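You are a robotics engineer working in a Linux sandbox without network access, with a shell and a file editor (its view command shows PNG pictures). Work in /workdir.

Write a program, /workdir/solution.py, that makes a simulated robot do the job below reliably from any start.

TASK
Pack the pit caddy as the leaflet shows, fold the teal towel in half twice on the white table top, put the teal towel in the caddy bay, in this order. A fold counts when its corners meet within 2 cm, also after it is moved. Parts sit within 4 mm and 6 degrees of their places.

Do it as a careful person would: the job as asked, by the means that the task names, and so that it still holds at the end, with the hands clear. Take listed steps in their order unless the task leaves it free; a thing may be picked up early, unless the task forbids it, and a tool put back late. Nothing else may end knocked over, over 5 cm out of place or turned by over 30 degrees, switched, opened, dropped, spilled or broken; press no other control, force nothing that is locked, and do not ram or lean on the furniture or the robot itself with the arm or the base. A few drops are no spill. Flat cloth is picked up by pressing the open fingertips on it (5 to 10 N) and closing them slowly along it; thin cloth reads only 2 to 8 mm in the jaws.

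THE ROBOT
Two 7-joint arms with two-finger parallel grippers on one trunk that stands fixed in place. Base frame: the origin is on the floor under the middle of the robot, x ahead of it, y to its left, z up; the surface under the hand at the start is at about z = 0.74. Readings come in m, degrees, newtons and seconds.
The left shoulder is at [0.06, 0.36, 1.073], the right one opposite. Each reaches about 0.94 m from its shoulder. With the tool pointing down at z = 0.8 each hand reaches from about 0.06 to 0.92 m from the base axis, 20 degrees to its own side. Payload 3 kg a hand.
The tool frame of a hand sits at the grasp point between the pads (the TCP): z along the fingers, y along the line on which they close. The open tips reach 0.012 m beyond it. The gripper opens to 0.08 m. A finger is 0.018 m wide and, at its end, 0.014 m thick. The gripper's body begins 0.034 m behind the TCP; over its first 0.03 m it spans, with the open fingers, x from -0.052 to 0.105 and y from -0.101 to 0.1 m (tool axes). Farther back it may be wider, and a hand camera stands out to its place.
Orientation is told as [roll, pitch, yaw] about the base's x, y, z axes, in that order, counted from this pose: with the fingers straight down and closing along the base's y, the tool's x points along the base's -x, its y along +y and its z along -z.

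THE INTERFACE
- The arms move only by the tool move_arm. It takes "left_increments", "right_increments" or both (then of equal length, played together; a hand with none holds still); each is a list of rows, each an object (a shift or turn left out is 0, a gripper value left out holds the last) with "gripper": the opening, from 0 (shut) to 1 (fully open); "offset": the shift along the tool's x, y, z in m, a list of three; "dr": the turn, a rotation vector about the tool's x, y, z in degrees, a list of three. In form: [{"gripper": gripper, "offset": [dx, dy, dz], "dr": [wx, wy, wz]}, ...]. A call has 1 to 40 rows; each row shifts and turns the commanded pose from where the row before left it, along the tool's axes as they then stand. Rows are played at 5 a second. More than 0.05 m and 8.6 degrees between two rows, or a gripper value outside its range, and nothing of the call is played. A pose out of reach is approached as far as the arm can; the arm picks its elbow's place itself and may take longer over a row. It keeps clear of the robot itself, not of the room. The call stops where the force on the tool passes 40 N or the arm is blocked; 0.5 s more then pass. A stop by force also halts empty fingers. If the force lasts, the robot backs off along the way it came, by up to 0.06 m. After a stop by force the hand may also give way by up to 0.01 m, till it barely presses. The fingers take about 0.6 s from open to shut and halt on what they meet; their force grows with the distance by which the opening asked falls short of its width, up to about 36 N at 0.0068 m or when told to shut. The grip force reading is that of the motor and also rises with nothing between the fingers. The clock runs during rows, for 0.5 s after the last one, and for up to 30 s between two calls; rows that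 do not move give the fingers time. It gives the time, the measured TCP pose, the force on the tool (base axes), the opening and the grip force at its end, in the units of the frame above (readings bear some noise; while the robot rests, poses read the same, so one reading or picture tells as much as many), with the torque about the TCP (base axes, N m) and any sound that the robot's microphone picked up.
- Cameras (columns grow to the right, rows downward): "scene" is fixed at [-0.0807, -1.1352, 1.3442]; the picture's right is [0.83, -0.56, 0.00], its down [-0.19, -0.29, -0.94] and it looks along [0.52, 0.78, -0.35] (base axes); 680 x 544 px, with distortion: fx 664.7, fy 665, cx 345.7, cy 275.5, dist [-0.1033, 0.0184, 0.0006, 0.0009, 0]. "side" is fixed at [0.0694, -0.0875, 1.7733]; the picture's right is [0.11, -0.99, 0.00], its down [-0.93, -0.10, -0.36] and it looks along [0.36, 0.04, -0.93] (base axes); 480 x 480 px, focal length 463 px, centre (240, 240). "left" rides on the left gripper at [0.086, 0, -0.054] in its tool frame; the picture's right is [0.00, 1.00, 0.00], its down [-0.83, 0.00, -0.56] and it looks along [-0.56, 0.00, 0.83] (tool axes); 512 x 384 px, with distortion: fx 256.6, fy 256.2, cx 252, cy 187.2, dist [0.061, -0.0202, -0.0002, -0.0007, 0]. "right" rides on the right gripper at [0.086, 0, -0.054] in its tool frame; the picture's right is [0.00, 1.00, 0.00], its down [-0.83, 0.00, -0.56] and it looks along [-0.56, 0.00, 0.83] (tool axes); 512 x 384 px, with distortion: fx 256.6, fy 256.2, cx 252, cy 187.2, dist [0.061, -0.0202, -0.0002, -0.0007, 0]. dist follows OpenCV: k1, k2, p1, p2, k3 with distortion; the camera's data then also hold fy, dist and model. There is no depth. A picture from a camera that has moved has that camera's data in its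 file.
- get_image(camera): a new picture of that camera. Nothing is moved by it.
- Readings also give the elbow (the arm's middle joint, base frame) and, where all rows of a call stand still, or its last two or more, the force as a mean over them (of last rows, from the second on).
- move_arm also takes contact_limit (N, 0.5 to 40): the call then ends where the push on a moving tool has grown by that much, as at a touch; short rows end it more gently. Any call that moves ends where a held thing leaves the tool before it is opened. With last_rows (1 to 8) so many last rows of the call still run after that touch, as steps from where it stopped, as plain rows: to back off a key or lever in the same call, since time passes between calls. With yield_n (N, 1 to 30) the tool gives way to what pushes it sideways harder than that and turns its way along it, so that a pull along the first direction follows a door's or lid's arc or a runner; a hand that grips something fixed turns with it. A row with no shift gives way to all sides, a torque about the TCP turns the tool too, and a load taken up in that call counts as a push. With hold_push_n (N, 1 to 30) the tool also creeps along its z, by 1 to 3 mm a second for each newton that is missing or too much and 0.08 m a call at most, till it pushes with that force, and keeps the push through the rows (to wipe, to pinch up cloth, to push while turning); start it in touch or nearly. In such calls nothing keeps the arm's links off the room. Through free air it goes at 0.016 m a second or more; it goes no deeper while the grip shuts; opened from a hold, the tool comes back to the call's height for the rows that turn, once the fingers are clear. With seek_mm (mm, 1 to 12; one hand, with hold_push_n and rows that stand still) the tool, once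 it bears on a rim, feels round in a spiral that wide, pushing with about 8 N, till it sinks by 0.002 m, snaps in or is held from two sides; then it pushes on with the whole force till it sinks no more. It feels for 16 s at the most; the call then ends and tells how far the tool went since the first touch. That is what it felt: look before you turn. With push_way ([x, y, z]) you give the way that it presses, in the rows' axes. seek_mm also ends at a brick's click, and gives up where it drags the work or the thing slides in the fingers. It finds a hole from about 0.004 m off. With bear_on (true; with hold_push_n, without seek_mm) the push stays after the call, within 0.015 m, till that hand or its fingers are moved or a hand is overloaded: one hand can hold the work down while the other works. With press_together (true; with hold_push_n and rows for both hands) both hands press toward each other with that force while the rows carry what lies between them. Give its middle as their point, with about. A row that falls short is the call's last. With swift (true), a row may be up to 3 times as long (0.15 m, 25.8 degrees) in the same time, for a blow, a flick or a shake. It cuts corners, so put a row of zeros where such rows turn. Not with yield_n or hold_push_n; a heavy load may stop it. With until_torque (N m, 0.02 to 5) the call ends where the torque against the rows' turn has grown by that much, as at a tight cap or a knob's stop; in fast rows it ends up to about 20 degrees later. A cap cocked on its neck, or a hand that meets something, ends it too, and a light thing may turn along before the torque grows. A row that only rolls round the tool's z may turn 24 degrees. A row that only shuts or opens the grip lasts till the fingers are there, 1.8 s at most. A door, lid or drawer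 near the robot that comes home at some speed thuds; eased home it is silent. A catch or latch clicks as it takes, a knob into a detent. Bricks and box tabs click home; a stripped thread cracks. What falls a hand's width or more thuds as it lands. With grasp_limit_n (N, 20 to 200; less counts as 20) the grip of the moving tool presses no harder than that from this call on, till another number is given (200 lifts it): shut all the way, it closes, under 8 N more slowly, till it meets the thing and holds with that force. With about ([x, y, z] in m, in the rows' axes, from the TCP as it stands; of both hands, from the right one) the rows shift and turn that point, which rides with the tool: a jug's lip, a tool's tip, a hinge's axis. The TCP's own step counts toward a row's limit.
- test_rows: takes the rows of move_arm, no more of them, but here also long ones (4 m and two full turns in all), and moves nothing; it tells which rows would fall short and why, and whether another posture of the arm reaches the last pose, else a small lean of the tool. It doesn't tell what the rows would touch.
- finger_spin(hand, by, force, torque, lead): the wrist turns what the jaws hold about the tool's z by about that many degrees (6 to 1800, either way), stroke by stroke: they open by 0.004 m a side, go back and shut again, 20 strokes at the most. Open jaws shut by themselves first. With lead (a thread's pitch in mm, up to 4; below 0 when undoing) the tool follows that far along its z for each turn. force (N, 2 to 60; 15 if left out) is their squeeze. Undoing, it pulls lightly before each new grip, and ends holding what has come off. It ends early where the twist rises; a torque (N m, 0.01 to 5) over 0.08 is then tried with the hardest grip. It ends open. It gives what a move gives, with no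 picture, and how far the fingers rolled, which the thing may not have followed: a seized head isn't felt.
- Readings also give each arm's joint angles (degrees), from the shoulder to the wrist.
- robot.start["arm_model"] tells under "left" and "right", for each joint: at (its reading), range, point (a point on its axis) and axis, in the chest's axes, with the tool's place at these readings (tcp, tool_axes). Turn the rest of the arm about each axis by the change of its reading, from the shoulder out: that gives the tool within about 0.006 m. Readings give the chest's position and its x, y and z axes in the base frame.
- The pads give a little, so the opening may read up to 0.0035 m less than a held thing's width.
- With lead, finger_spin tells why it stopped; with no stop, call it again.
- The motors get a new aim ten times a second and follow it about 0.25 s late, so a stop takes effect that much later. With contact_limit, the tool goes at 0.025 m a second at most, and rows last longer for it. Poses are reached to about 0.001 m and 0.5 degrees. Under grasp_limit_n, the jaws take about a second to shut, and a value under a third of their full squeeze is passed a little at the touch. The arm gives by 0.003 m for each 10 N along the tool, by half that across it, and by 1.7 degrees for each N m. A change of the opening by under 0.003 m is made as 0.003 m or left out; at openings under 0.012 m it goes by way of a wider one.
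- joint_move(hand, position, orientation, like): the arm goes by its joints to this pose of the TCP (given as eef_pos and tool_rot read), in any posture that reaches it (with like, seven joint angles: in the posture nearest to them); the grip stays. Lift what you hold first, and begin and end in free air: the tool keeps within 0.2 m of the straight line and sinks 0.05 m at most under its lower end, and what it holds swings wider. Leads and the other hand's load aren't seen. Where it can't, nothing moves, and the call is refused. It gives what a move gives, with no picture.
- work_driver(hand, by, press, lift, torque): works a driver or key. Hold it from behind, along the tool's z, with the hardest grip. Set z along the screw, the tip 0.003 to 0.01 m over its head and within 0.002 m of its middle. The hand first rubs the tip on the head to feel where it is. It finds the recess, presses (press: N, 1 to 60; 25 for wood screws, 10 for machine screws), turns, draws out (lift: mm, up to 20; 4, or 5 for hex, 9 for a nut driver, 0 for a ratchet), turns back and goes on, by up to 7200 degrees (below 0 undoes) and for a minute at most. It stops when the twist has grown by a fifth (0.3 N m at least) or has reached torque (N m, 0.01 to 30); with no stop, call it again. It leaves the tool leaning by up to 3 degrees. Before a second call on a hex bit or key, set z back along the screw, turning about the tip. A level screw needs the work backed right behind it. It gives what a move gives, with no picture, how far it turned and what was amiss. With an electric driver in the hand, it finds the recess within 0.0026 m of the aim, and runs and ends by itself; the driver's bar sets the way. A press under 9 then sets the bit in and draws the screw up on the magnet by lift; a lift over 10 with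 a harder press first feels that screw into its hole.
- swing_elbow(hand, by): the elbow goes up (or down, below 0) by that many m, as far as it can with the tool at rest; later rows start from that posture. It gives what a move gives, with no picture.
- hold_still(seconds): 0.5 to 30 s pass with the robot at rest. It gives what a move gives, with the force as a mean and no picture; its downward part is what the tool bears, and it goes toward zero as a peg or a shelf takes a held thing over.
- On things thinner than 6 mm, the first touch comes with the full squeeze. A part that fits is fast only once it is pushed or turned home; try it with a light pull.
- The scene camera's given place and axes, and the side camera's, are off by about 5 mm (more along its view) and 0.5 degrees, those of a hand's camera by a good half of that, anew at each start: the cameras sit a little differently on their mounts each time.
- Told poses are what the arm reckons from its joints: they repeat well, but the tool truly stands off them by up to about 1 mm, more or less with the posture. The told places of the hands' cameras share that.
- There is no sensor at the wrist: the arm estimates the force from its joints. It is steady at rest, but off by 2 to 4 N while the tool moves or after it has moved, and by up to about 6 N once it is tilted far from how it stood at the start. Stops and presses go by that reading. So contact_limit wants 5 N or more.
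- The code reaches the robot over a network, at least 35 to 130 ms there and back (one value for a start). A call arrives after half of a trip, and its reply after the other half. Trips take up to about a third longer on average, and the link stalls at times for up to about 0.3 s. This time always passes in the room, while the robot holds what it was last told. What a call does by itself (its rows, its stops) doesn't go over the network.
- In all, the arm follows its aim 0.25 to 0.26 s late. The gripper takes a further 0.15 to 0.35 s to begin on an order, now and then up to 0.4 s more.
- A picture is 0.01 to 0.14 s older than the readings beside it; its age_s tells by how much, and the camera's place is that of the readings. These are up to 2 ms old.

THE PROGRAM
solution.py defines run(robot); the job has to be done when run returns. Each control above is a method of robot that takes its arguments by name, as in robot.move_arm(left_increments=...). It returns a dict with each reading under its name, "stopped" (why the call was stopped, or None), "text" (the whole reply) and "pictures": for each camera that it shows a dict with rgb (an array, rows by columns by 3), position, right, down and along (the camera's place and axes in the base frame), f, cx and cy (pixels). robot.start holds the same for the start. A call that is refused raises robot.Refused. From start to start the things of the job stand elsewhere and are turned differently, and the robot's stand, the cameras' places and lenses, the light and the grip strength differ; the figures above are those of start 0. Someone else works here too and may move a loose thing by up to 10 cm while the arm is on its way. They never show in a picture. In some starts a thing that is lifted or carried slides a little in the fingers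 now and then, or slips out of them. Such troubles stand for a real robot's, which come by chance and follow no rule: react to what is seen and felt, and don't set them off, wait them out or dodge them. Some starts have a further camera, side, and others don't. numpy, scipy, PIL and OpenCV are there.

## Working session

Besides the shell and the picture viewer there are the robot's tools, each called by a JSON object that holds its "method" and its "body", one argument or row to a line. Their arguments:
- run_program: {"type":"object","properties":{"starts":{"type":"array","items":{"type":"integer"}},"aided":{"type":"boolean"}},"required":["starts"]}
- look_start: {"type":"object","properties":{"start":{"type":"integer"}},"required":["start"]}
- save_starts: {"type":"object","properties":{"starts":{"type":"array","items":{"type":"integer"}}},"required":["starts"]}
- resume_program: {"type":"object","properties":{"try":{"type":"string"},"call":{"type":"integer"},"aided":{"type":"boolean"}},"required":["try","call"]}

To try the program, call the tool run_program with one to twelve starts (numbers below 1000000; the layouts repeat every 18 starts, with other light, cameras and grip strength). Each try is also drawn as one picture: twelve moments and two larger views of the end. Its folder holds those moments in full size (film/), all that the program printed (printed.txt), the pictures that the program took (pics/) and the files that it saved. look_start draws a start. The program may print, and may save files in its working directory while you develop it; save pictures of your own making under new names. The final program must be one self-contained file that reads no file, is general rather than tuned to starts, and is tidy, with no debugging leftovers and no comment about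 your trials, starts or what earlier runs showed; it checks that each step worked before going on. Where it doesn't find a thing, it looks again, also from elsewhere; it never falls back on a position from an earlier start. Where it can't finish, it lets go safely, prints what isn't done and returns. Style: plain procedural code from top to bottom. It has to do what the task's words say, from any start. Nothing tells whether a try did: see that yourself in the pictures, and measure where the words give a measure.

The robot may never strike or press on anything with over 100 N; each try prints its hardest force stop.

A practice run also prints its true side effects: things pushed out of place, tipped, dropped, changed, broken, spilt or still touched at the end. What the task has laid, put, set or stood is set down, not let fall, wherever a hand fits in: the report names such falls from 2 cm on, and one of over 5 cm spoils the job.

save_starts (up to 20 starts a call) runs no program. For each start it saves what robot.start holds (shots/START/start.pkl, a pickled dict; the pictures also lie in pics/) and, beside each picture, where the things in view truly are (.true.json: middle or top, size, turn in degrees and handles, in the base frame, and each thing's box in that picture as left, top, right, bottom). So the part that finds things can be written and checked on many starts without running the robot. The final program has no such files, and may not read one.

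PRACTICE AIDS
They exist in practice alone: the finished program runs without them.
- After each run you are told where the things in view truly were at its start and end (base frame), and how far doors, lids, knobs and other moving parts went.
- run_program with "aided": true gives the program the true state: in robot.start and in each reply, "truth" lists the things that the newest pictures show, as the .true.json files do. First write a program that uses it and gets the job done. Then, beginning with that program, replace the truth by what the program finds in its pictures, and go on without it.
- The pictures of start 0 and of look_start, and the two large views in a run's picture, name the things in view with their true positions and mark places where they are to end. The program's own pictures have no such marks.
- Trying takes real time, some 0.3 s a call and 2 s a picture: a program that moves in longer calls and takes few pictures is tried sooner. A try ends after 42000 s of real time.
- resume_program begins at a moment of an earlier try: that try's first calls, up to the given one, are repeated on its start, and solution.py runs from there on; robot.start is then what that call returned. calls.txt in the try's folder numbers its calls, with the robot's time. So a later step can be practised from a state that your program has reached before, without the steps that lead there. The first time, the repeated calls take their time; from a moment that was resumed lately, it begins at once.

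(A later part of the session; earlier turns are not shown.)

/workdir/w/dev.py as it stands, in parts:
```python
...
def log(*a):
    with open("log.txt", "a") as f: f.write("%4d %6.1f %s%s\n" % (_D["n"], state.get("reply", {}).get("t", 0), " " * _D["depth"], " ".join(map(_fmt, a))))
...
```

```bash
cd /workdir; cat src/a_base.py src/c_move.py; sed -n 1,120p src/b_cam.py
```

```text
"""Pack the pit caddy, fold the teal towel twice and lay it in the caddy's bay.

Lengths are in metres and angles in degrees, in the robot's base frame. A pose is
[x, y, z, roll, pitch, yaw]. Heights of things are counted from the table top.
"""
from collections import Counter
from contextlib import suppress
from itertools import permutations, product

import cv2
import numpy as np
from scipy import ndimage
from scipy.spatial import cKDTree
from scipy.spatial.transform import Rotation

HANDS = ("left", "right")
UP = np.array([0.0, 0.0, 1.0])
TOOL_DOWN = np.diag([-1.0, 1.0, -1.0])

state = {}


class Unfinished(Exception):
    """Tells which step of the job could not be done."""


# ---------------------------------------------------------------- geometry

def unit(v):
    v = np.asarray(v, float)
    return v / np.maximum(np.linalg.norm(v, axis=-1, keepdims=True), 1e-9)


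def wrap(angle, period=360.0):
    return (angle + period / 2) % period - period / 2


def heading(v):
    v = np.asarray(v, float)
    return np.degrees(np.arctan2(v[..., 1], v[..., 0]))


def direction(angle):
    return np.stack([np.cos(np.radians(angle)), np.sin(np.radians(angle))], -1)


def length(v):
    return np.linalg.norm(v, axis=-1)


def dot(a, b):
    return np.sum(a * b, axis=-1)


def turn(yaw, pitch=0.0, roll=0.0):
    return Rotation.from_euler("xyz", [roll, pitch, yaw], degrees=True).as_matrix()


def tool_axes(pose):
    angles = np.asarray(pose, float)[..., 3:]
    turns = Rotation.from_euler("xyz", angles.reshape(-1, 3), degrees=True).as_matrix()
    return turns.reshape(angles.shape[:-1] + (3, 3)) @ TOOL_DOWN


def pose_from(position, axes):
    return np.r_[position, Rotation.from_matrix(axes @ TOOL_DOWN).as_euler("xyz", degrees=True)]


def segment(a, b, count):
    return np.linspace(np.asarray(a, float), np.asarray(b, float), count)


def arc(radius, height, first=0.0, last=360.0, count=40):
    angles = np.radians(np.linspace(first, last, count, endpoint=last - first < 360))
    return np.c_[radius * np.cos(angles), radius * np.sin(angles), np.full(count, height)]


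def lattice(*ranges):
    """All combinations of the given values, one to a row."""
    return np.stack(np.meshgrid(*ranges, indexing="ij"), -1).reshape(-1, len(ranges))


# ---------------------------------------------------------------- moving

def note(reply, exact=()):
    """Keeps the readings, and from them the estimate of each hand's commanded pose."""
    state["reply"] = reply
    for hand in HANDS:
        pose = np.array(list(reply[hand + "_eef_pos"]) + list(reply[hand + "_tool_rot"]), float)
        aim = state["aim"].get(hand, pose)
        pose[3:] = aim[3:] + wrap(pose[3:] - aim[3:])
        error = pose - aim
        near = np.linalg.norm(error[:3]) < 0.002 and np.abs(error[3:]).max() < 0.8
        state["aim"][hand] = aim + error * (0.25 if near and hand not in exact else 1.0)
        state["pose"][hand] = pose
        state["width"][hand] = reply[hand + "_gripper_width"]


def rows_through(poses):
    """The rows that lead from the first pose through the others."""
    rows = []
    for a, b in zip(poses, poses[1:]):
        axes = tool_axes(a)
        twist = Rotation.from_matrix(axes.T @ tool_axes(b)).as_rotvec(degrees=True)
        rows.append({"offset": (axes.T @ (b[:3] - a[:3])).tolist(), "dr": twist.tolist()})
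    return rows


def fine_paths(ways, step, swing):
    """Each hand's waypoints cut into equally many steps, from its commanded pose on."""
    paths = {hand: [state["aim"][hand]] for hand in ways}
    for goals in zip(*ways.values()):
        gaps = [np.asarray(goal, float) - paths[hand][-1] for hand, goal in zip(ways, goals)]
        count = max(max(np.linalg.norm(gap[:3]) / step, np.hypot(abs(gap[3]) + abs(gap[5]), gap[4]) / swing)
                    for gap in gaps)
        for hand, goal in zip(ways, goals):
            paths[hand] += list(segment(paths[hand][-1], goal, max(int(np.ceil(count)), 1) + 1)[1:])
    return paths


def wall_gap(elbow):
    """How far an elbow may still swing before the arm touches the wall on the left."""
    return state["walls"][1] - 0.055 - np.asarray(elbow)[..., 1]


def mind_elbow(robot, hand):
    """Raises an elbow that has swung outward, away from the wall beside the robot."""
    elbow = state["reply"][hand + "_elbow"]
    astray = SIDE[hand] * (elbow - arm_points(hand, state["pose"][hand])[0])[1]
    if astray > (0.015 if wall_gap(elbow) < 0.08 else 0.07):
        note(robot.swing_elbow(hand=hand, by=0.2))


def roomy(hand, pose):
    """The pose, moved ahead till the elbow no longer has to swing back behind the shoulder."""
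    pose = np.array(pose, float)
    while arm_points(hand, pose)[0, 0] < SHOULDERS[hand][0] - 0.005:
        pose[0] += 0.01
    return pose


def move(robot, ways, step=0.04, opening=None, **options):
    """Moves hands through their waypoints together; returns why it stopped, or None."""
    paths = fine_paths(ways, step, 7.5)
    near_wall = "left" in ways and wall_gap(arm_points("left", np.array(paths["left"]))[:, 0]).min() < 0.13
    batch = 40 if step < 0.02 else 4 if near_wall else 10
    for first in range(0, len(next(iter(paths.values()))) - 1, batch):
        rows = {}
        for hand, path in paths.items():
            stretch = path[first:first + batch + 1]
            rows[hand + "_increments"] = rows_through(stretch)
            if opening is not None:
                rows[hand + "_increments"][0]["gripper"] = float(np.clip(opening / 0.08, 0, 1))
            state["aim"][hand] = stretch[-1]
        reply = robot.move_arm(**rows, **options)
        note(reply, exact=ways if reply["stopped"] else ())
        for hand in ways if step > 0.01 and not options else ():
            mind_elbow(robot, hand)
        if reply["stopped"] or "out of reach" in reply["text"]:
            return reply["stopped"] or "out of reach"
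    return None


def go(robot, hand, *poses, **options):
    return move(robot, {hand: poses}, **options)


def trust_readings(*hands):
    """Counts the next move from the measured pose, which takes out the arm's steady error."""
    for hand in hands:
        state["aim"][hand] = state["pose"][hand].copy()


def set_jaws(robot, hand, opening, **options):
    note(robot.move_arm(**{hand + "_increments": [{"gripper": float(np.clip(opening / 0.08, 0, 1))}]}, **options))
    return state["width"][hand]


def in_reach(robot, ways):
    """Whether the arms can follow these waypoints from where they are."""
    paths = fine_paths(ways, 1.0, 45.0)
    try:
        reply = robot.test_rows(**{hand + "_increments": rows_through(path) for hand, path in paths.items()})
    except robot.Refused:
        return False
    return "fall short" not in reply["text"]


def at_height(pose, height):
    return np.r_[pose[:2], state["table"] + height, pose[3:]]


def raised(pose, by):
    return np.asarray(pose, float) + [0, 0, by, 0, 0, 0]


SHOULDERS = {"left": np.array([0.06, 0.36, 1.073]), "right": np.array([0.06, -0.36, 1.073])}
SIDE = {"left": 1.0, "right": -1.0}


def wrist_yaw(hand, place, yaw):
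    """The yaw as the wrist can reach it at this place, and how many degrees it has to spare."""
    middle = heading(np.asarray(place)[..., :2] - SHOULDERS[hand][:2]) - 45.0 * SIDE[hand]
    off = wrap(yaw - middle)
    return middle + off, 164.0 - np.abs(off)


def strain(hand, poses):
    """How awkward poses are for the arm, from 0 (easy) to 1 and more (not to be used)."""
    fingers = tool_axes(poses)[..., 2]
    wrist = poses[..., :3] - 0.207 * fingers - SHOULDERS[hand]
    stretch = length(wrist)
    bend = 10 + 100 * stretch - np.degrees(np.arcsin(dot(fingers[..., :2], unit(wrist[..., :2]))))
    return np.max([0 * stretch, (stretch - 0.68) / 0.11, (0.42 - stretch) / 0.12, (40 - bend) / 20,
                   (60 - wrist_yaw(hand, poses, poses[..., 5])[1]) / 45], axis=0)


ARM_RADII = np.array([0.08, 0.08, 0.08, 0.08, 0.075, 0.06, 0.05, 0.035, 0.035, 0.025])


def arm_points(hand, poses):
    """Points along an arm whose elbow is up, from the elbow to the hand's camera."""
    across, along, fingers = np.moveaxis(tool_axes(poses), -1, 0)
    flange = poses[..., :3] - 0.207 * fingers - SHOULDERS[hand]
    wrist = flange - 0.088 * unit(flange - dot(flange, fingers)[..., None] * fingers)
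    reach, line = length(wrist)[..., None], unit(wrist)
    out = (0.327 ** 2 - 0.393 ** 2 + reach ** 2) / (2 * reach)
    elbow = out * line + np.sqrt(np.maximum(0.327 ** 2 - out ** 2, 0)) * unit(UP - line[..., 2:] * line)
    palm = flange + 0.13 * fingers
    points = [*np.linspace(elbow, wrist, 5), flange, flange + 0.07 * fingers,
              palm + 0.07 * along, palm - 0.07 * along, palm + 0.09 * across]
    return np.stack(points, -2) + SHOULDERS[hand]


def effort(ways, apart=0.09):
    """The worst strain along the hands' ways; it counts too if the arms aren't this far apart."""
    worst = [strain(hand, poses) for hand, poses in ways.items()]
    if len(ways) == 2:
        left, right = (arm_points(hand, ways[hand]) for hand in HANDS)
        gaps = length(left[..., None, :] - right[..., None, :, :]) - ARM_RADII - ARM_RADII[:, None]
        worst.append((apart - gaps.min(axis=(-2, -1))) / 0.08)
    return np.max(worst, axis=(0, -1))


def hand_blocks(opening):
    """The hand as boxes in its tool frame: low corners and high corners."""
    half = opening / 2
    blocks = [([-0.020, -0.102, -0.055], [0.020, 0.102, -0.034]),
              ([-0.030, -0.103, -0.125], [0.030, 0.103, -0.055]),
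              ([-0.052, -0.030, -0.090], [-0.030, 0.030, -0.050]),
              ([0.072, -0.016, -0.082], [0.108, 0.016, -0.043]),
              ([0.030, -0.007, -0.105], [0.060, 0.007, -0.079]),
              ([0.060, -0.007, -0.090], [0.080, 0.007, -0.069]),
              ([-0.060, -0.090, -0.170], [0.060, 0.090, -0.125]),
              ([-0.075, -0.075, -0.290], [0.075, 0.075, -0.170])]
    for thick, top, bottom in ((0.015, -0.008, 0.012), (0.019, -0.014, -0.008), (0.023, -0.02, -0.014),
                               (0.027, -0.034, -0.02)):
        blocks.append(([-0.010, half, top], [0.010, half + thick, bottom]))
        blocks.append(([-0.010, -half - thick, top], [0.010, -half, bottom]))
    return np.array(blocks, np.float32).transpose(1, 0, 2)


def clearance(pose, opening, cloud):
    """The least distance from the hand at this pose to the cloud's points; 0 at the table or a wall."""
    axes = tool_axes(pose)
    low, high = hand_blocks(opening)
    middles, sizes = pose[:3] + (low + high) / 2 @ axes.T, (high - low) / 2 @ np.abs(axes.T)
    if (middles - sizes)[:, 2].min() < state["table"] + 0.001 or ((middles + sizes)[:, :2] > state["walls"]).any():
        return 0.0
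    local = ((cloud - pose[:3]) @ axes).astype(np.float32)
    local = local[(np.abs(local[:, :2]).max(axis=1) < 0.14) & (local[:, 2] < 0.045)]
    if not len(local):
        return 0.03
    outside = np.maximum(np.maximum(low - local[:, None], local[:, None] - high), 0)
    return min(0.03, float(np.sqrt((outside ** 2).sum(axis=2).min())))


# ---------------------------------------------------------------- cameras

def make_view(picture, mount=None):
    """A picture with its camera; mount corrects the told place of a hand's camera."""
    axes = unit([picture["right"], picture["down"], picture["along"]])
    view = {"at": np.array(picture["position"], float), "axes": axes, "raw": picture["rgb"],
            "focal": np.array([picture["f"], picture.get("fy", picture["f"])], float),
            "centre": np.array([picture["cx"], picture["cy"]], float),
            "dist": np.array(picture.get("dist", np.zeros(5)), float), "maps": {}}
    if mount is not None:
        view.update(remounted(view, mount))
    rgb = picture["rgb"].astype(np.float32)
    some = rgb[::4, ::4].reshape(-1, 3)
    pale = some[np.ptp(some, axis=1) < 0.36 * some.max(axis=1)]
    pale = pale[pale.sum(axis=1) >= np.percentile(pale.sum(axis=1), 50)]
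    view["rgb"] = rgb / np.maximum(np.median(pale, axis=0), 1.0)
    return view


def remounted(view, mount):
    """The camera shifted and turned along its own axes."""
    twist = Rotation.from_rotvec(mount[3:], degrees=True).as_matrix()
    return {**view, "at": view["at"] + mount[:3] @ view["axes"], "axes": twist.T @ view["axes"]}


def project(view, points):
    local = (np.asarray(points, float) - view["at"]) @ view["axes"].T
    flat = local[..., :2] / np.maximum(local[..., 2:], 1e-3)
    flat = np.clip(flat, -1.5, 1.5)
    x, y = flat[..., 0], flat[..., 1]
    k1, k2, p1, p2, k3 = view["dist"]
    r2 = x * x + y * y
    gain = 1 + r2 * (k1 + r2 * (k2 + r2 * k3))
    bent = np.stack([x * gain + 2 * p1 * x * y + p2 * (r2 + 2 * x * x),
                     y * gain + 2 * p2 * x * y + p1 * (r2 + 2 * y * y)], -1)
    return bent * view["focal"] + view["centre"]


def sight_lines(view, pixels):
    pixels = np.asarray(pixels, float)
    flat = ((pixels - view["centre"]) / view["focal"]).reshape(-1, 1, 2)
    flat = cv2.undistortPoints(flat, np.eye(3), view["dist"]).reshape(-1, 2)
    return unit(np.c_[flat, np.ones(len(flat))] @ view["axes"]).reshape(pixels.shape[:-1] + (3,))


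def on_level(view, pixels, z):
    lines = sight_lines(view, pixels)
    return view["at"] + lines * (z - view["at"][2]) / np.minimum(lines[..., 2:], -0.05)


def sample(image, pixels):
    """Picture values between pixels; NaN outside the picture."""
    return ndimage.map_coordinates(image, [pixels[..., 1], pixels[..., 0]], order=1, cval=np.nan)


def ramp(value, low, high):
    return np.clip((value - low) / (high - low), 0.0, 1.0)


HUES = {"red": (0, 20), "yellow": (45, 17), "green": (130, 27), "teal": (176, 23),
        "blue": (220, 20), "purple": (272, 28)}


def layer(view, name):
    """How much each pixel looks like a colour, 'dark' or 'pale'; NaN where the fingers are."""
    maps, rgb = view["maps"], view["rgb"]
    if name in maps:
        return maps[name]
    if "hsv" not in maps:
        maps["hsv"] = cv2.cvtColor(cv2.GaussianBlur(rgb, (0, 0), 0.7), cv2.COLOR_RGB2HSV)
    hue, saturation, value = np.moveaxis(maps["hsv"], -1, 0)
    if name == "bright":
        result = rgb.mean(axis=2)
    elif name == "pale":
        result = rgb.min(axis=2)
    elif name == "strong":
        result = rgb.max(axis=2)
    elif name == "ruddy":
        result = rgb[..., 0] - rgb[..., 1]
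    elif name == "white":
        result = ramp(value, 0.3, 0.45) * ramp(saturation, 0.38, 0.24)
    elif name == "dark":
        result = ramp(value, 0.42, 0.25) * ramp(saturation * value, 0.14, 0.08)
    else:
        middle, spread = HUES[name]
        result = (ramp(np.abs(wrap(hue - middle)), spread * 1.3, spread * 0.8)
                  * ramp(saturation, 0.15, 0.28) * ramp(saturation * value, 0.03, 0.07))
    if "hidden" in view:
        result = np.where(view["hidden"], np.nan, result)
    maps[name] = result.astype(np.float32)
    return maps[name]


def fit_outline(views, outline, guess, leeway, reaches=(6, 4, 3, 2, 2)):
    """Fits a shape's parameters to the edges in the pictures.

    outline(parameters, view) lists the shape's edges as (pixels, a pixel on the side where
    the layer is higher, layer name, least step). Leeway is how far each parameter is expected
    to be off. Returns the parameters and the share of the visible outline that was met.
    """
    guess, leeway = np.array(guess, float), np.array(leeway, float)
    free = np.flatnonzero(leeway > 0)
    values, share = guess.copy(), 0.0

    def traced(parameters):
        return np.vstack([edge[0] for view in views for edge in outline(parameters, view)])

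    for reach in reaches:
        steps = np.arange(-reach - 1, reach + 1.01, 0.25)
        normals, offsets, strengths = [], [], []
        for view in views:
            for pixels, high_side, name, least in outline(values, view):
                normal = unit(np.gradient(pixels, axis=0))[:, ::-1] * [1, -1]
                normal *= np.sign(np.sum((high_side - pixels) * normal, axis=1, keepdims=True))
                profile = sample(layer(view, name), pixels[:, None] + steps[:, None] * normal[:, None])
                rise = profile[:, 8:] - profile[:, :-8]
                seen = np.isfinite(rise).all(axis=1)
                rise = np.nan_to_num(rise)
```

```bash
cd /workdir; cp -r src w/src_bak_101; f=runs/097_start50/solution.py; awk '/^def clean_edge/,/^def loop_of/' $f; awk '/^def flat_lays/,/^def lay_flat/' $f | head -12; grep -n "def sweep_course" -A2 $f
```

```text
def clean_edge(outline, way):
    """The two corners of a long side of the towel that lies flat to beyond the middle, counterclockwise; or None.

    A hem that was held may be tucked under a little, so only the side that trailed along this way counts,
    unless the towel shows its full width.
    """
    corners = rectangle_of(outline)[0]
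    for first, second in (corners[:2], corners[2:]):
        ahead = unit(second - first)
        along, depth = (outline - first) @ ahead, (outline - first) @ left_of(ahead)
        flanks = [along[(depth > 0.02) & (depth < TOWEL_SHORT / 2 + 0.025) & (side * (along - TOWEL_LONG / 2) > 0)]
                  for side in (-1, 1)]
        if min(map(len, flanks)) < 50 or max(map(np.ptp, flanks)) > 0.02:
            continue
        start, end = map(np.median, flanks)
        base = depth[(depth < 0.1) & (along > start + 0.025) & (along < end - 0.025)]
        trailed = left_of(ahead) @ way > 0.7
        tucked = TOWEL_SHORT - np.median(depth[depth > 0.19].tolist() or 0)
        ends = first + start * ahead, first + end * ahead
        if (abs(end - start - TOWEL_LONG) < 0.018 and len(base) and np.abs(base).max() < 0.011
                and all(length(outline - corner).min() < 0.013 for corner in ends)
                and -0.02 < tucked < (0.068 if trailed else 0.008)):
            return ends
    return None


def loop_of(outline, way, along, across, ragged):
def flat_lays(hands, spacing, flaps, hang, share):
    """The ways of laying the hanging towel out, rated also by how well it can be taken next."""
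    course = np.array([[0, hang + 0.015], [0, hang - 0.004], [0.3 * hang * share, 0.83 * hang],
                       [(hang + 0.035) * share, 0.012 if abs(flaps) == 2 else 0.03]])
    headings = np.arange(-60, 61, 10) if spacing else np.arange(-180, 180, 15)
    frames, costs = free_frames(headings, [-1, 1], course[-1, 0], max(spacing + 0.05, 0.2))
    lays = rate_lays(frames, costs + 0.3 * (frames[:, 3] * flaps < 0), hands, spacing, course)
    frames = np.reshape([frame for _, frame, _ in lays], (-1, 4))
    held, back, aside = frames[:, :2], -hang * travel(frames), spacing / 2 * left_of(travel(frames))
    if spacing > TOWEL_SHORT:
        later = np.average([pair_effort(held + part * back + aside, held + part * back - aside) for part in (0.45, 1)],
                           axis=0, weights=[3, 1])
1947:def sweep_course(hang, end):
1948-    return np.array([[0, hang + 0.025], [0.8 * hang, 0.72 * hang], [1.45 * hang, end + 0.01], [1.45 * hang + 0.02, end]])
1949-
l pinch crease)
```

```bash
cd /workdir/runs; for d in 097_* 101_*; do python3 - $d <<'E'
import sys,re
L=open(sys.argv[1]+'/log.txt').read().splitlines()
for i,l in enumerate(L):
    if '> take_ridge' in l:
        first=l.split()[4]
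        w=[re.search(r'\{left:([\d.e-]+),right:([\d.e-]+)\}\s*(cpu.*)?$',m) for m in L[i:i+8] if ' nip ' in m]
        w=w[0].group(1 if first=='left' else 2) if w and w[0] else None
        r=[m for m in L[i:i+30] if 'RIDGE' in m][:1]
        ww=re.search(r'\{left:([\d.e-]+),right:([\d.e-]+)\}',r[0]).groups() if r else None
        g=[]
        for m in L[i+1:]:
            if '> take_ridge' in m or '> lift_towel' in m: break
            if ' GAP ' in m: g.append(' '.join(m.split()[3:5]))
        print(sys.argv[1][:3],sys.argv[1][-2:],first[0],w,ww,g)
E
done; cat /workdir/w/t46.py | head -30; grep -n "def look_from" -A16 /workdir/src/*.py | cut -d- -f3- ; grep -n "^def hop" -A16 /workdir/src/*.py | cut -d- -f3-
```

```text
097 50 l 0.0045 ('0.0042', '0.0045') ['table 17', 'table 25', 'bay 22']
097 51 l 0.0032 ('0.0032', '0.0048') ['table 14', 'table 8', 'bay 6']
097 51 l 0.0032 ('0.0032', '0.0046') ['table 41']
097 52 r 0.0045 ('0.0042', '0.0045') ['table 25', 'table 21', 'bay 22']
097 53 l 0.0032 ('0.0032', '0.0043') []
097 53 l 0.0041 ('0.0041', '0.0046') ['table 35', 'table 20', 'bay 17']
097 54 l 0.0039 ('0.0039', '0.0039') ['table 46']
097 54 l 0.0033 ('0.0033', '0.0045') []
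097 55 l 0.0029 ('0.0029', '0.0044') ['table 18', 'table 30', 'bay 34']
097 56 l 0.0034 ('0.0034', '0.007') ['table 12', 'table 11', 'bay 9']
097 56 l 0.0037 ('0.0037', '0.0118') ['table 145']
097 56 l 0.0041 ('0.0041', '0.005') ['table 30', 'table 28', 'bay 27']
097 57 l 0.003 ('0.003', '0.0051') ['table 28', 'table 28', 'bay 26']
097 58 l 0.0029 ('0.0029', '0.0046') ['table 19', 'table 17', 'bay 12']
097 58 l 0.0044 ('0.0044', '0.0066') ['table 26', 'table 19', 'bay 12']
097 58 l 0.0029 ('0.0029', '0.0046') ['table 26', 'table 31', 'bay 35']
097 59 l 0.0046 ('0.0046', '0.0041') ['table 26', 'table 22', 'bay 65']
097 60 l 0.0028 ('0.0028', '0.0031') ['table 69']
101 62 l 0.0033 ('0.0033', '0.0046') ['table 21', 'table 19']
101 63 l 0.0049 ('0.0049', '0.0138') []
101 63 r 0.0038 ('0.0049', '0.0038') ['table 19', 'table 14', 'bay 12', 'bay 13']
101 64 r 0 ('0.0449', '0') []
101 64 l 0 ('0', '0.0449') []
101 64 r 0 ('0.0449', '0') []
101 65 l 0.0031 ('0.003', '0.0042') ['table 19', 'table 22']
101 65 r 0.0026 ('0.0047', '0.0026') ['table 18', 'table 17']
101 65 r 0.0025 ('0.0032', '0.0023') ['table 63']
101 66 l 0.0049 ('0.0049', '0.0046') ['table 17', 'table 16', 'bay 13', 'bay 14']
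101 67 l 0.0035 ('0.0035', '0.0048') ['table 37', 'table 35', 'bay 63', 'table 24']
101 68 r 0.0012 ('0.08', '0') []
101 68 r 0.0031 ('0.0794', '0.0031') []
101 68 l 0.0034 ('0.0034', '0.0043') ['table 55', 'table 59', 'table 60']
101 69 l 0.003 ('0.003', '0.0043') ['table 21']
# packets: log + pictures
import sys,glob,re,cv2,numpy as np
from see2 import entries
ims=[]
for d in sorted(glob.glob('/workdir/runs/%s*'%sys.argv[1])):
    run=d.split('/')[-1]; k=0; on=False
    for l in entries(run):
        w=l.split()
        if len(w)<3: continue
        if w[2]=='TRUE': k+=1
        if w[2]=='GAP':
            on=True; print('\n'+run[-2:],w[0],' '.join(w[3:]).replace('. ',' '),end=' '); im=cv2.imread(d+'/s%02d_see.png'%k)[90:-90,90:-90].copy(); cv2.putText(im,'%s %s %s'%(run[-2:],w[0],w[4]),(4,14),0,.5,(0,100,255),2); ims.append(im)
        if on and w[2]=='RECT': print(' '.join(w[3:]).replace('. ',' ').split('->')[0],'NO'*('None' in l),end=' ')
        if on and w[2]=='PTIP': print('tip',np.round([float(x) for x in re.findall(r'\[([^\]]*)\]',l)[-1].split()]),end=' ')
        if on and w[2]=='nip': print('nip',re.search(r'left:([\d.e-]+),right:[\d.e-]+}\s*$',l)[1],end=' ')
        if on and w[2] in('draw_packet','smooth_corner','edge_near') and w[-1] in('False','None'): print(w[2],'FAILED',end=' ')
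        if w[2]=='STOWED': on=False
while len(ims)%7: ims.append(ims[0]*0)
cv2.imwrite('a.png',np.vstack([np.hstack(ims[i:i+7]) for i in range(0,len(ims),7)]))
/workdir/src/f_survey.py:92:def look_from(robot, hand, pose):
    hop(robot, {hand: pose, OTHER[hand]: rest_pose(OTHER[hand])}, opening=0.08)
    return look(robot, hand)


def table_cells(gap):
    """Points on the table round the caddy and on the floor of its bay."""
    x, y = state["caddy"][:2]
    cells = block([x - 0.24, y - 0.64, state["table"]], [x + 0.48, y + 0.34, state["table"]], gap)
    spots = caddy_spots(cells)
    in_bay = (np.abs(spots - BAY) < BAY_HALF - 0.01).all(axis=1)
    cells[in_bay, 2] += CADDY_FLOOR
    ahead, aside = ((cells[:, :2] - state["leaflet"][:2]) @ turn(state["leaflet"][2])[:2, :2]).T
    on_leaflet = (ahead > -0.005) & (np.abs(aside) < LEAFLET_HALF)
    return cells[(in_bay | (np.abs(spots) > CADDY_HALF + 0.01).any(axis=1)) & ~on_leaflet]


/workdir/src/f_survey.py:16:def hop(robot, goals, **options):
    """Moves hands to their poses, straight up first where they are low."""
    ways = {}
    for hand, goal in goals.items():
        here = state["aim"][hand]
        ways[hand] = [np.r_[here[:2], max(here[2], min(goal[2], state["table"] + SAFE_HEIGHT)), here[3:]], goal]
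    return move(robot, ways, **options)


def park(robot):
    """Takes both hands to where they wait, one at a time if the arms are in each other's way."""
    if hop(robot, {hand: rest_pose(hand) for hand in HANDS}, opening=0.08):
        for hand in HANDS * 2:
            go(robot, hand, state["aim"][hand] + [0, 0.08 * SIDE[hand], 0, 0, 0, 0], rest_pose(hand), step=0.02)


def unwind(robot):
```

```bash
cd /workdir; grep -n "def near_pics" -A16 w/e3.py; sed -n 1,14p src/f_survey.py; sed -n 32,95p src/f_survey.py; grep -n "^BAY\|^CADDY\|^ROOM\|^SAFE" src/*.py; cat w/lk.py
```

```text
13:def near_pics(robot, c):
14-    mid = state["towel"]; corner = c[:, :2].mean(0); inward = unit(mid - corner); cloud = obstacles()
15-    for at in (corner + .02 * inward, corner - .05 * state["way"]):
16-        for h in (.06, .085, .11, .14, .18):
17-            pose = np.r_[at, state["table"] + h, 0, 25, 0]; pose[:2] -= (tool_axes(pose) @ [.086, 0, -.054])[:2]
18-            if free_hands([pose, raised(pose, .04)], cloud, .08, .02): break
19-        if effort({"left": pose[None]}) < 1.1 and in_reach(robot, {"left": [pose]}):
20-            go(robot, "left", at_height(state["aim"]["left"], .2), at_height(pose, .2), pose); look(robot, "left")
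21-    go(robot, "left", at_height(state["aim"]["left"], .2))
22-_sp = see_packet
23-def see_packet(robot):
24-    o = _sp(robot); _D["g"] = tgap(robot, "bay" if o is not None and (np.abs(caddy_spots(o) - BAY) < BAY_HALF + 0.002).all() else "table")
25-    global DRAW_LIFT; DRAW_LIFT = float(_D["rng"].choice([.14, .16, .175]))
26-    if _D["g"] < .08: near_pics(robot, truth_corners())
27-    return o
28-_lo2 = loop_of
29-def loop_of(o, way, along, across, ragged):


# ---------------------------------------------------------------- looking round

OTHER = {"left": "right", "right": "left"}
SAFE_HEIGHT = 0.30
ROOM = np.array([0.46, 0.30])  # The hands stay this near to the caddy ahead and to the left, where walls stand.


def rest_pose(hand):
    """Where a hand waits, out of the other one's way."""
    y = max(0.42, state["caddy"][1] + 0.05) if hand == "left" else -0.52
    return np.array([0.46, y, state["table"] + 0.34, 0, 20, 0])

def unwind(robot):
    """Turns back a shoulder or a wrist that has wound itself up toward its stop."""
    for hand in HANDS:
        joints, pose = state["reply"][hand + "_joint angles"], rest_pose(hand).tolist()
        if abs(joints[2]) > 90 or abs(joints[4]) > 110:
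            park(robot)
            with suppress(robot.Refused):
                note(robot.joint_move(hand=hand, position=pose[:3], orientation=pose[3:], like=[0, 0, 0, 130, 0, 80, 0]),
                     exact=[hand])


def first_looks(robot):
    """Calibrates the hands' cameras and finds the caddy and the leaflet."""
    views = []
    for left_y, right_y in ((0.33, -0.20), (0.55, -0.05), (0.10, -0.45)):
        hop(robot, {hand: [0.52, y, state["table"] + 0.38, 0, 25, 0] for hand, y in zip(HANDS, (left_y, right_y))},
            opening=0.08)
        for hand in HANDS:
            if hand not in state["mount"]:
                view = make_view(robot.get_image(camera=hand)["pictures"][hand])
                mount, share = find_mount(view, state["pose"][hand])
                if share > 0.6:
                    state["mount"][hand] = mount
            views.append(look(robot, hand))
        state["caddy"] = find_caddy(views[-2:])
        if state["caddy"] is not None and len(state["mount"]) == 2:
            break
    if state["caddy"] is None:
        raise Unfinished("the caddy was not found")
    x, y = state["caddy"][:2]
    state["walls"] = np.array([x, y]) + ROOM
    views = []
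    for aside in (-0.05, 0.08, -0.2):
        hop(robot, {"left": [x + 0.08, y + aside, state["table"] + 0.33, 0, -25, 0], "right": rest_pose("right")})
        views.append(look(robot, "left"))
        state["leaflet"] = find_leaflet(views)
        if state["leaflet"] is not None:
            return
    raise Unfinished("the leaflet was not found")


def follow_caddy(view, search=True):
    """Measures the caddy anew in this view; False if it can't be made out."""
    frame, share = refit_caddy([view], state["caddy"])
    if share < 0.55:
        frame = find_caddy([view]) if search else None
    if frame is not None:
        state["caddy"] = frame
    return frame is not None


def viewpoints():
    """Hands and poses from which to look over the table, the most telling first."""
    x, y = state["caddy"][:2]
    spots = [("left", 0.04, -0.22, 0, 30, 0), ("right", 0.06, -0.56, 15, 20, 0), ("left", 0.19, -0.12, 0, 22, 0),
             ("left", 0.10, -0.34, 0, 22, -25), ("left", 0.10, 0.08, 0, 25, 0), ("right", 0.16, -0.42, 0, 20, 25)]
    return [(hand, np.array([x + ahead, y + aside, state["table"] + 0.33, *angles]))
            for hand, ahead, aside, *angles in spots]


def look_from(robot, hand, pose):
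    hop(robot, {hand: pose, OTHER[hand]: rest_pose(OTHER[hand])}, opening=0.08)
    return look(robot, hand)

src/d_world.py:6:CADDY_HALF = np.array([0.1478, 0.1277])
src/d_world.py:7:CADDY_CORNER, RIM_HEIGHT, FOOT_HEIGHT, FOOT_INSET = 0.012, 0.0355, 0.0015, 0.002
src/d_world.py:8:CADDY_WALL, CADDY_FLOOR, CADDY_DIVIDER = 0.037, 0.004, 0.042
src/d_world.py:14:BAY, BAY_HALF = np.array([-0.052, 0.0]), np.array([0.092, 0.124])
src/f_survey.py:6:SAFE_HEIGHT = 0.30
src/f_survey.py:7:ROOM = np.array([0.46, 0.30])  # The hands stay this near to the caddy ahead and to the left, where walls stand.
import sys; sys.path.insert(0,'/workdir')
import pickle, numpy as np, cv2
import solution as S
S.log=lambda *a: None
def looks(run):
    import glob; out=[]
    for name in sorted(glob.glob('/workdir/runs/%s/looks*.pkl'%run)):
        f=open(name,'rb')
        while True:
            try: out.append(pickle.load(f))
            except EOFError: break
    return out
def view(L):
    v=S.make_view({**L['pic'],'rgb':cv2.imdecode(L['png'],1)},L['mount']); v['pose']=L['pose']; v['hidden']=S.finger_mask(v,L['pose'],L['width']); return v
def sheet(items,cols,out='/workdir/w/a.png',scale=1):
    ims=[]
    for t,im in items:
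        im=cv2.resize(np.ascontiguousarray(im),None,fx=scale,fy=scale,interpolation=cv2.INTER_AREA); cv2.putText(im,t,(4,16),0,.5,(0,255,255),1); ims.append(im)
    while len(ims)%cols: ims.append(ims[0]*0)
    cv2.imwrite(out,np.vstack([np.hstack(ims[i:i+cols]) for i in range(0,len(ims),cols)]))
def bgr(L): return cv2.imdecode(L['png'],1)[:,:,::-1]
```

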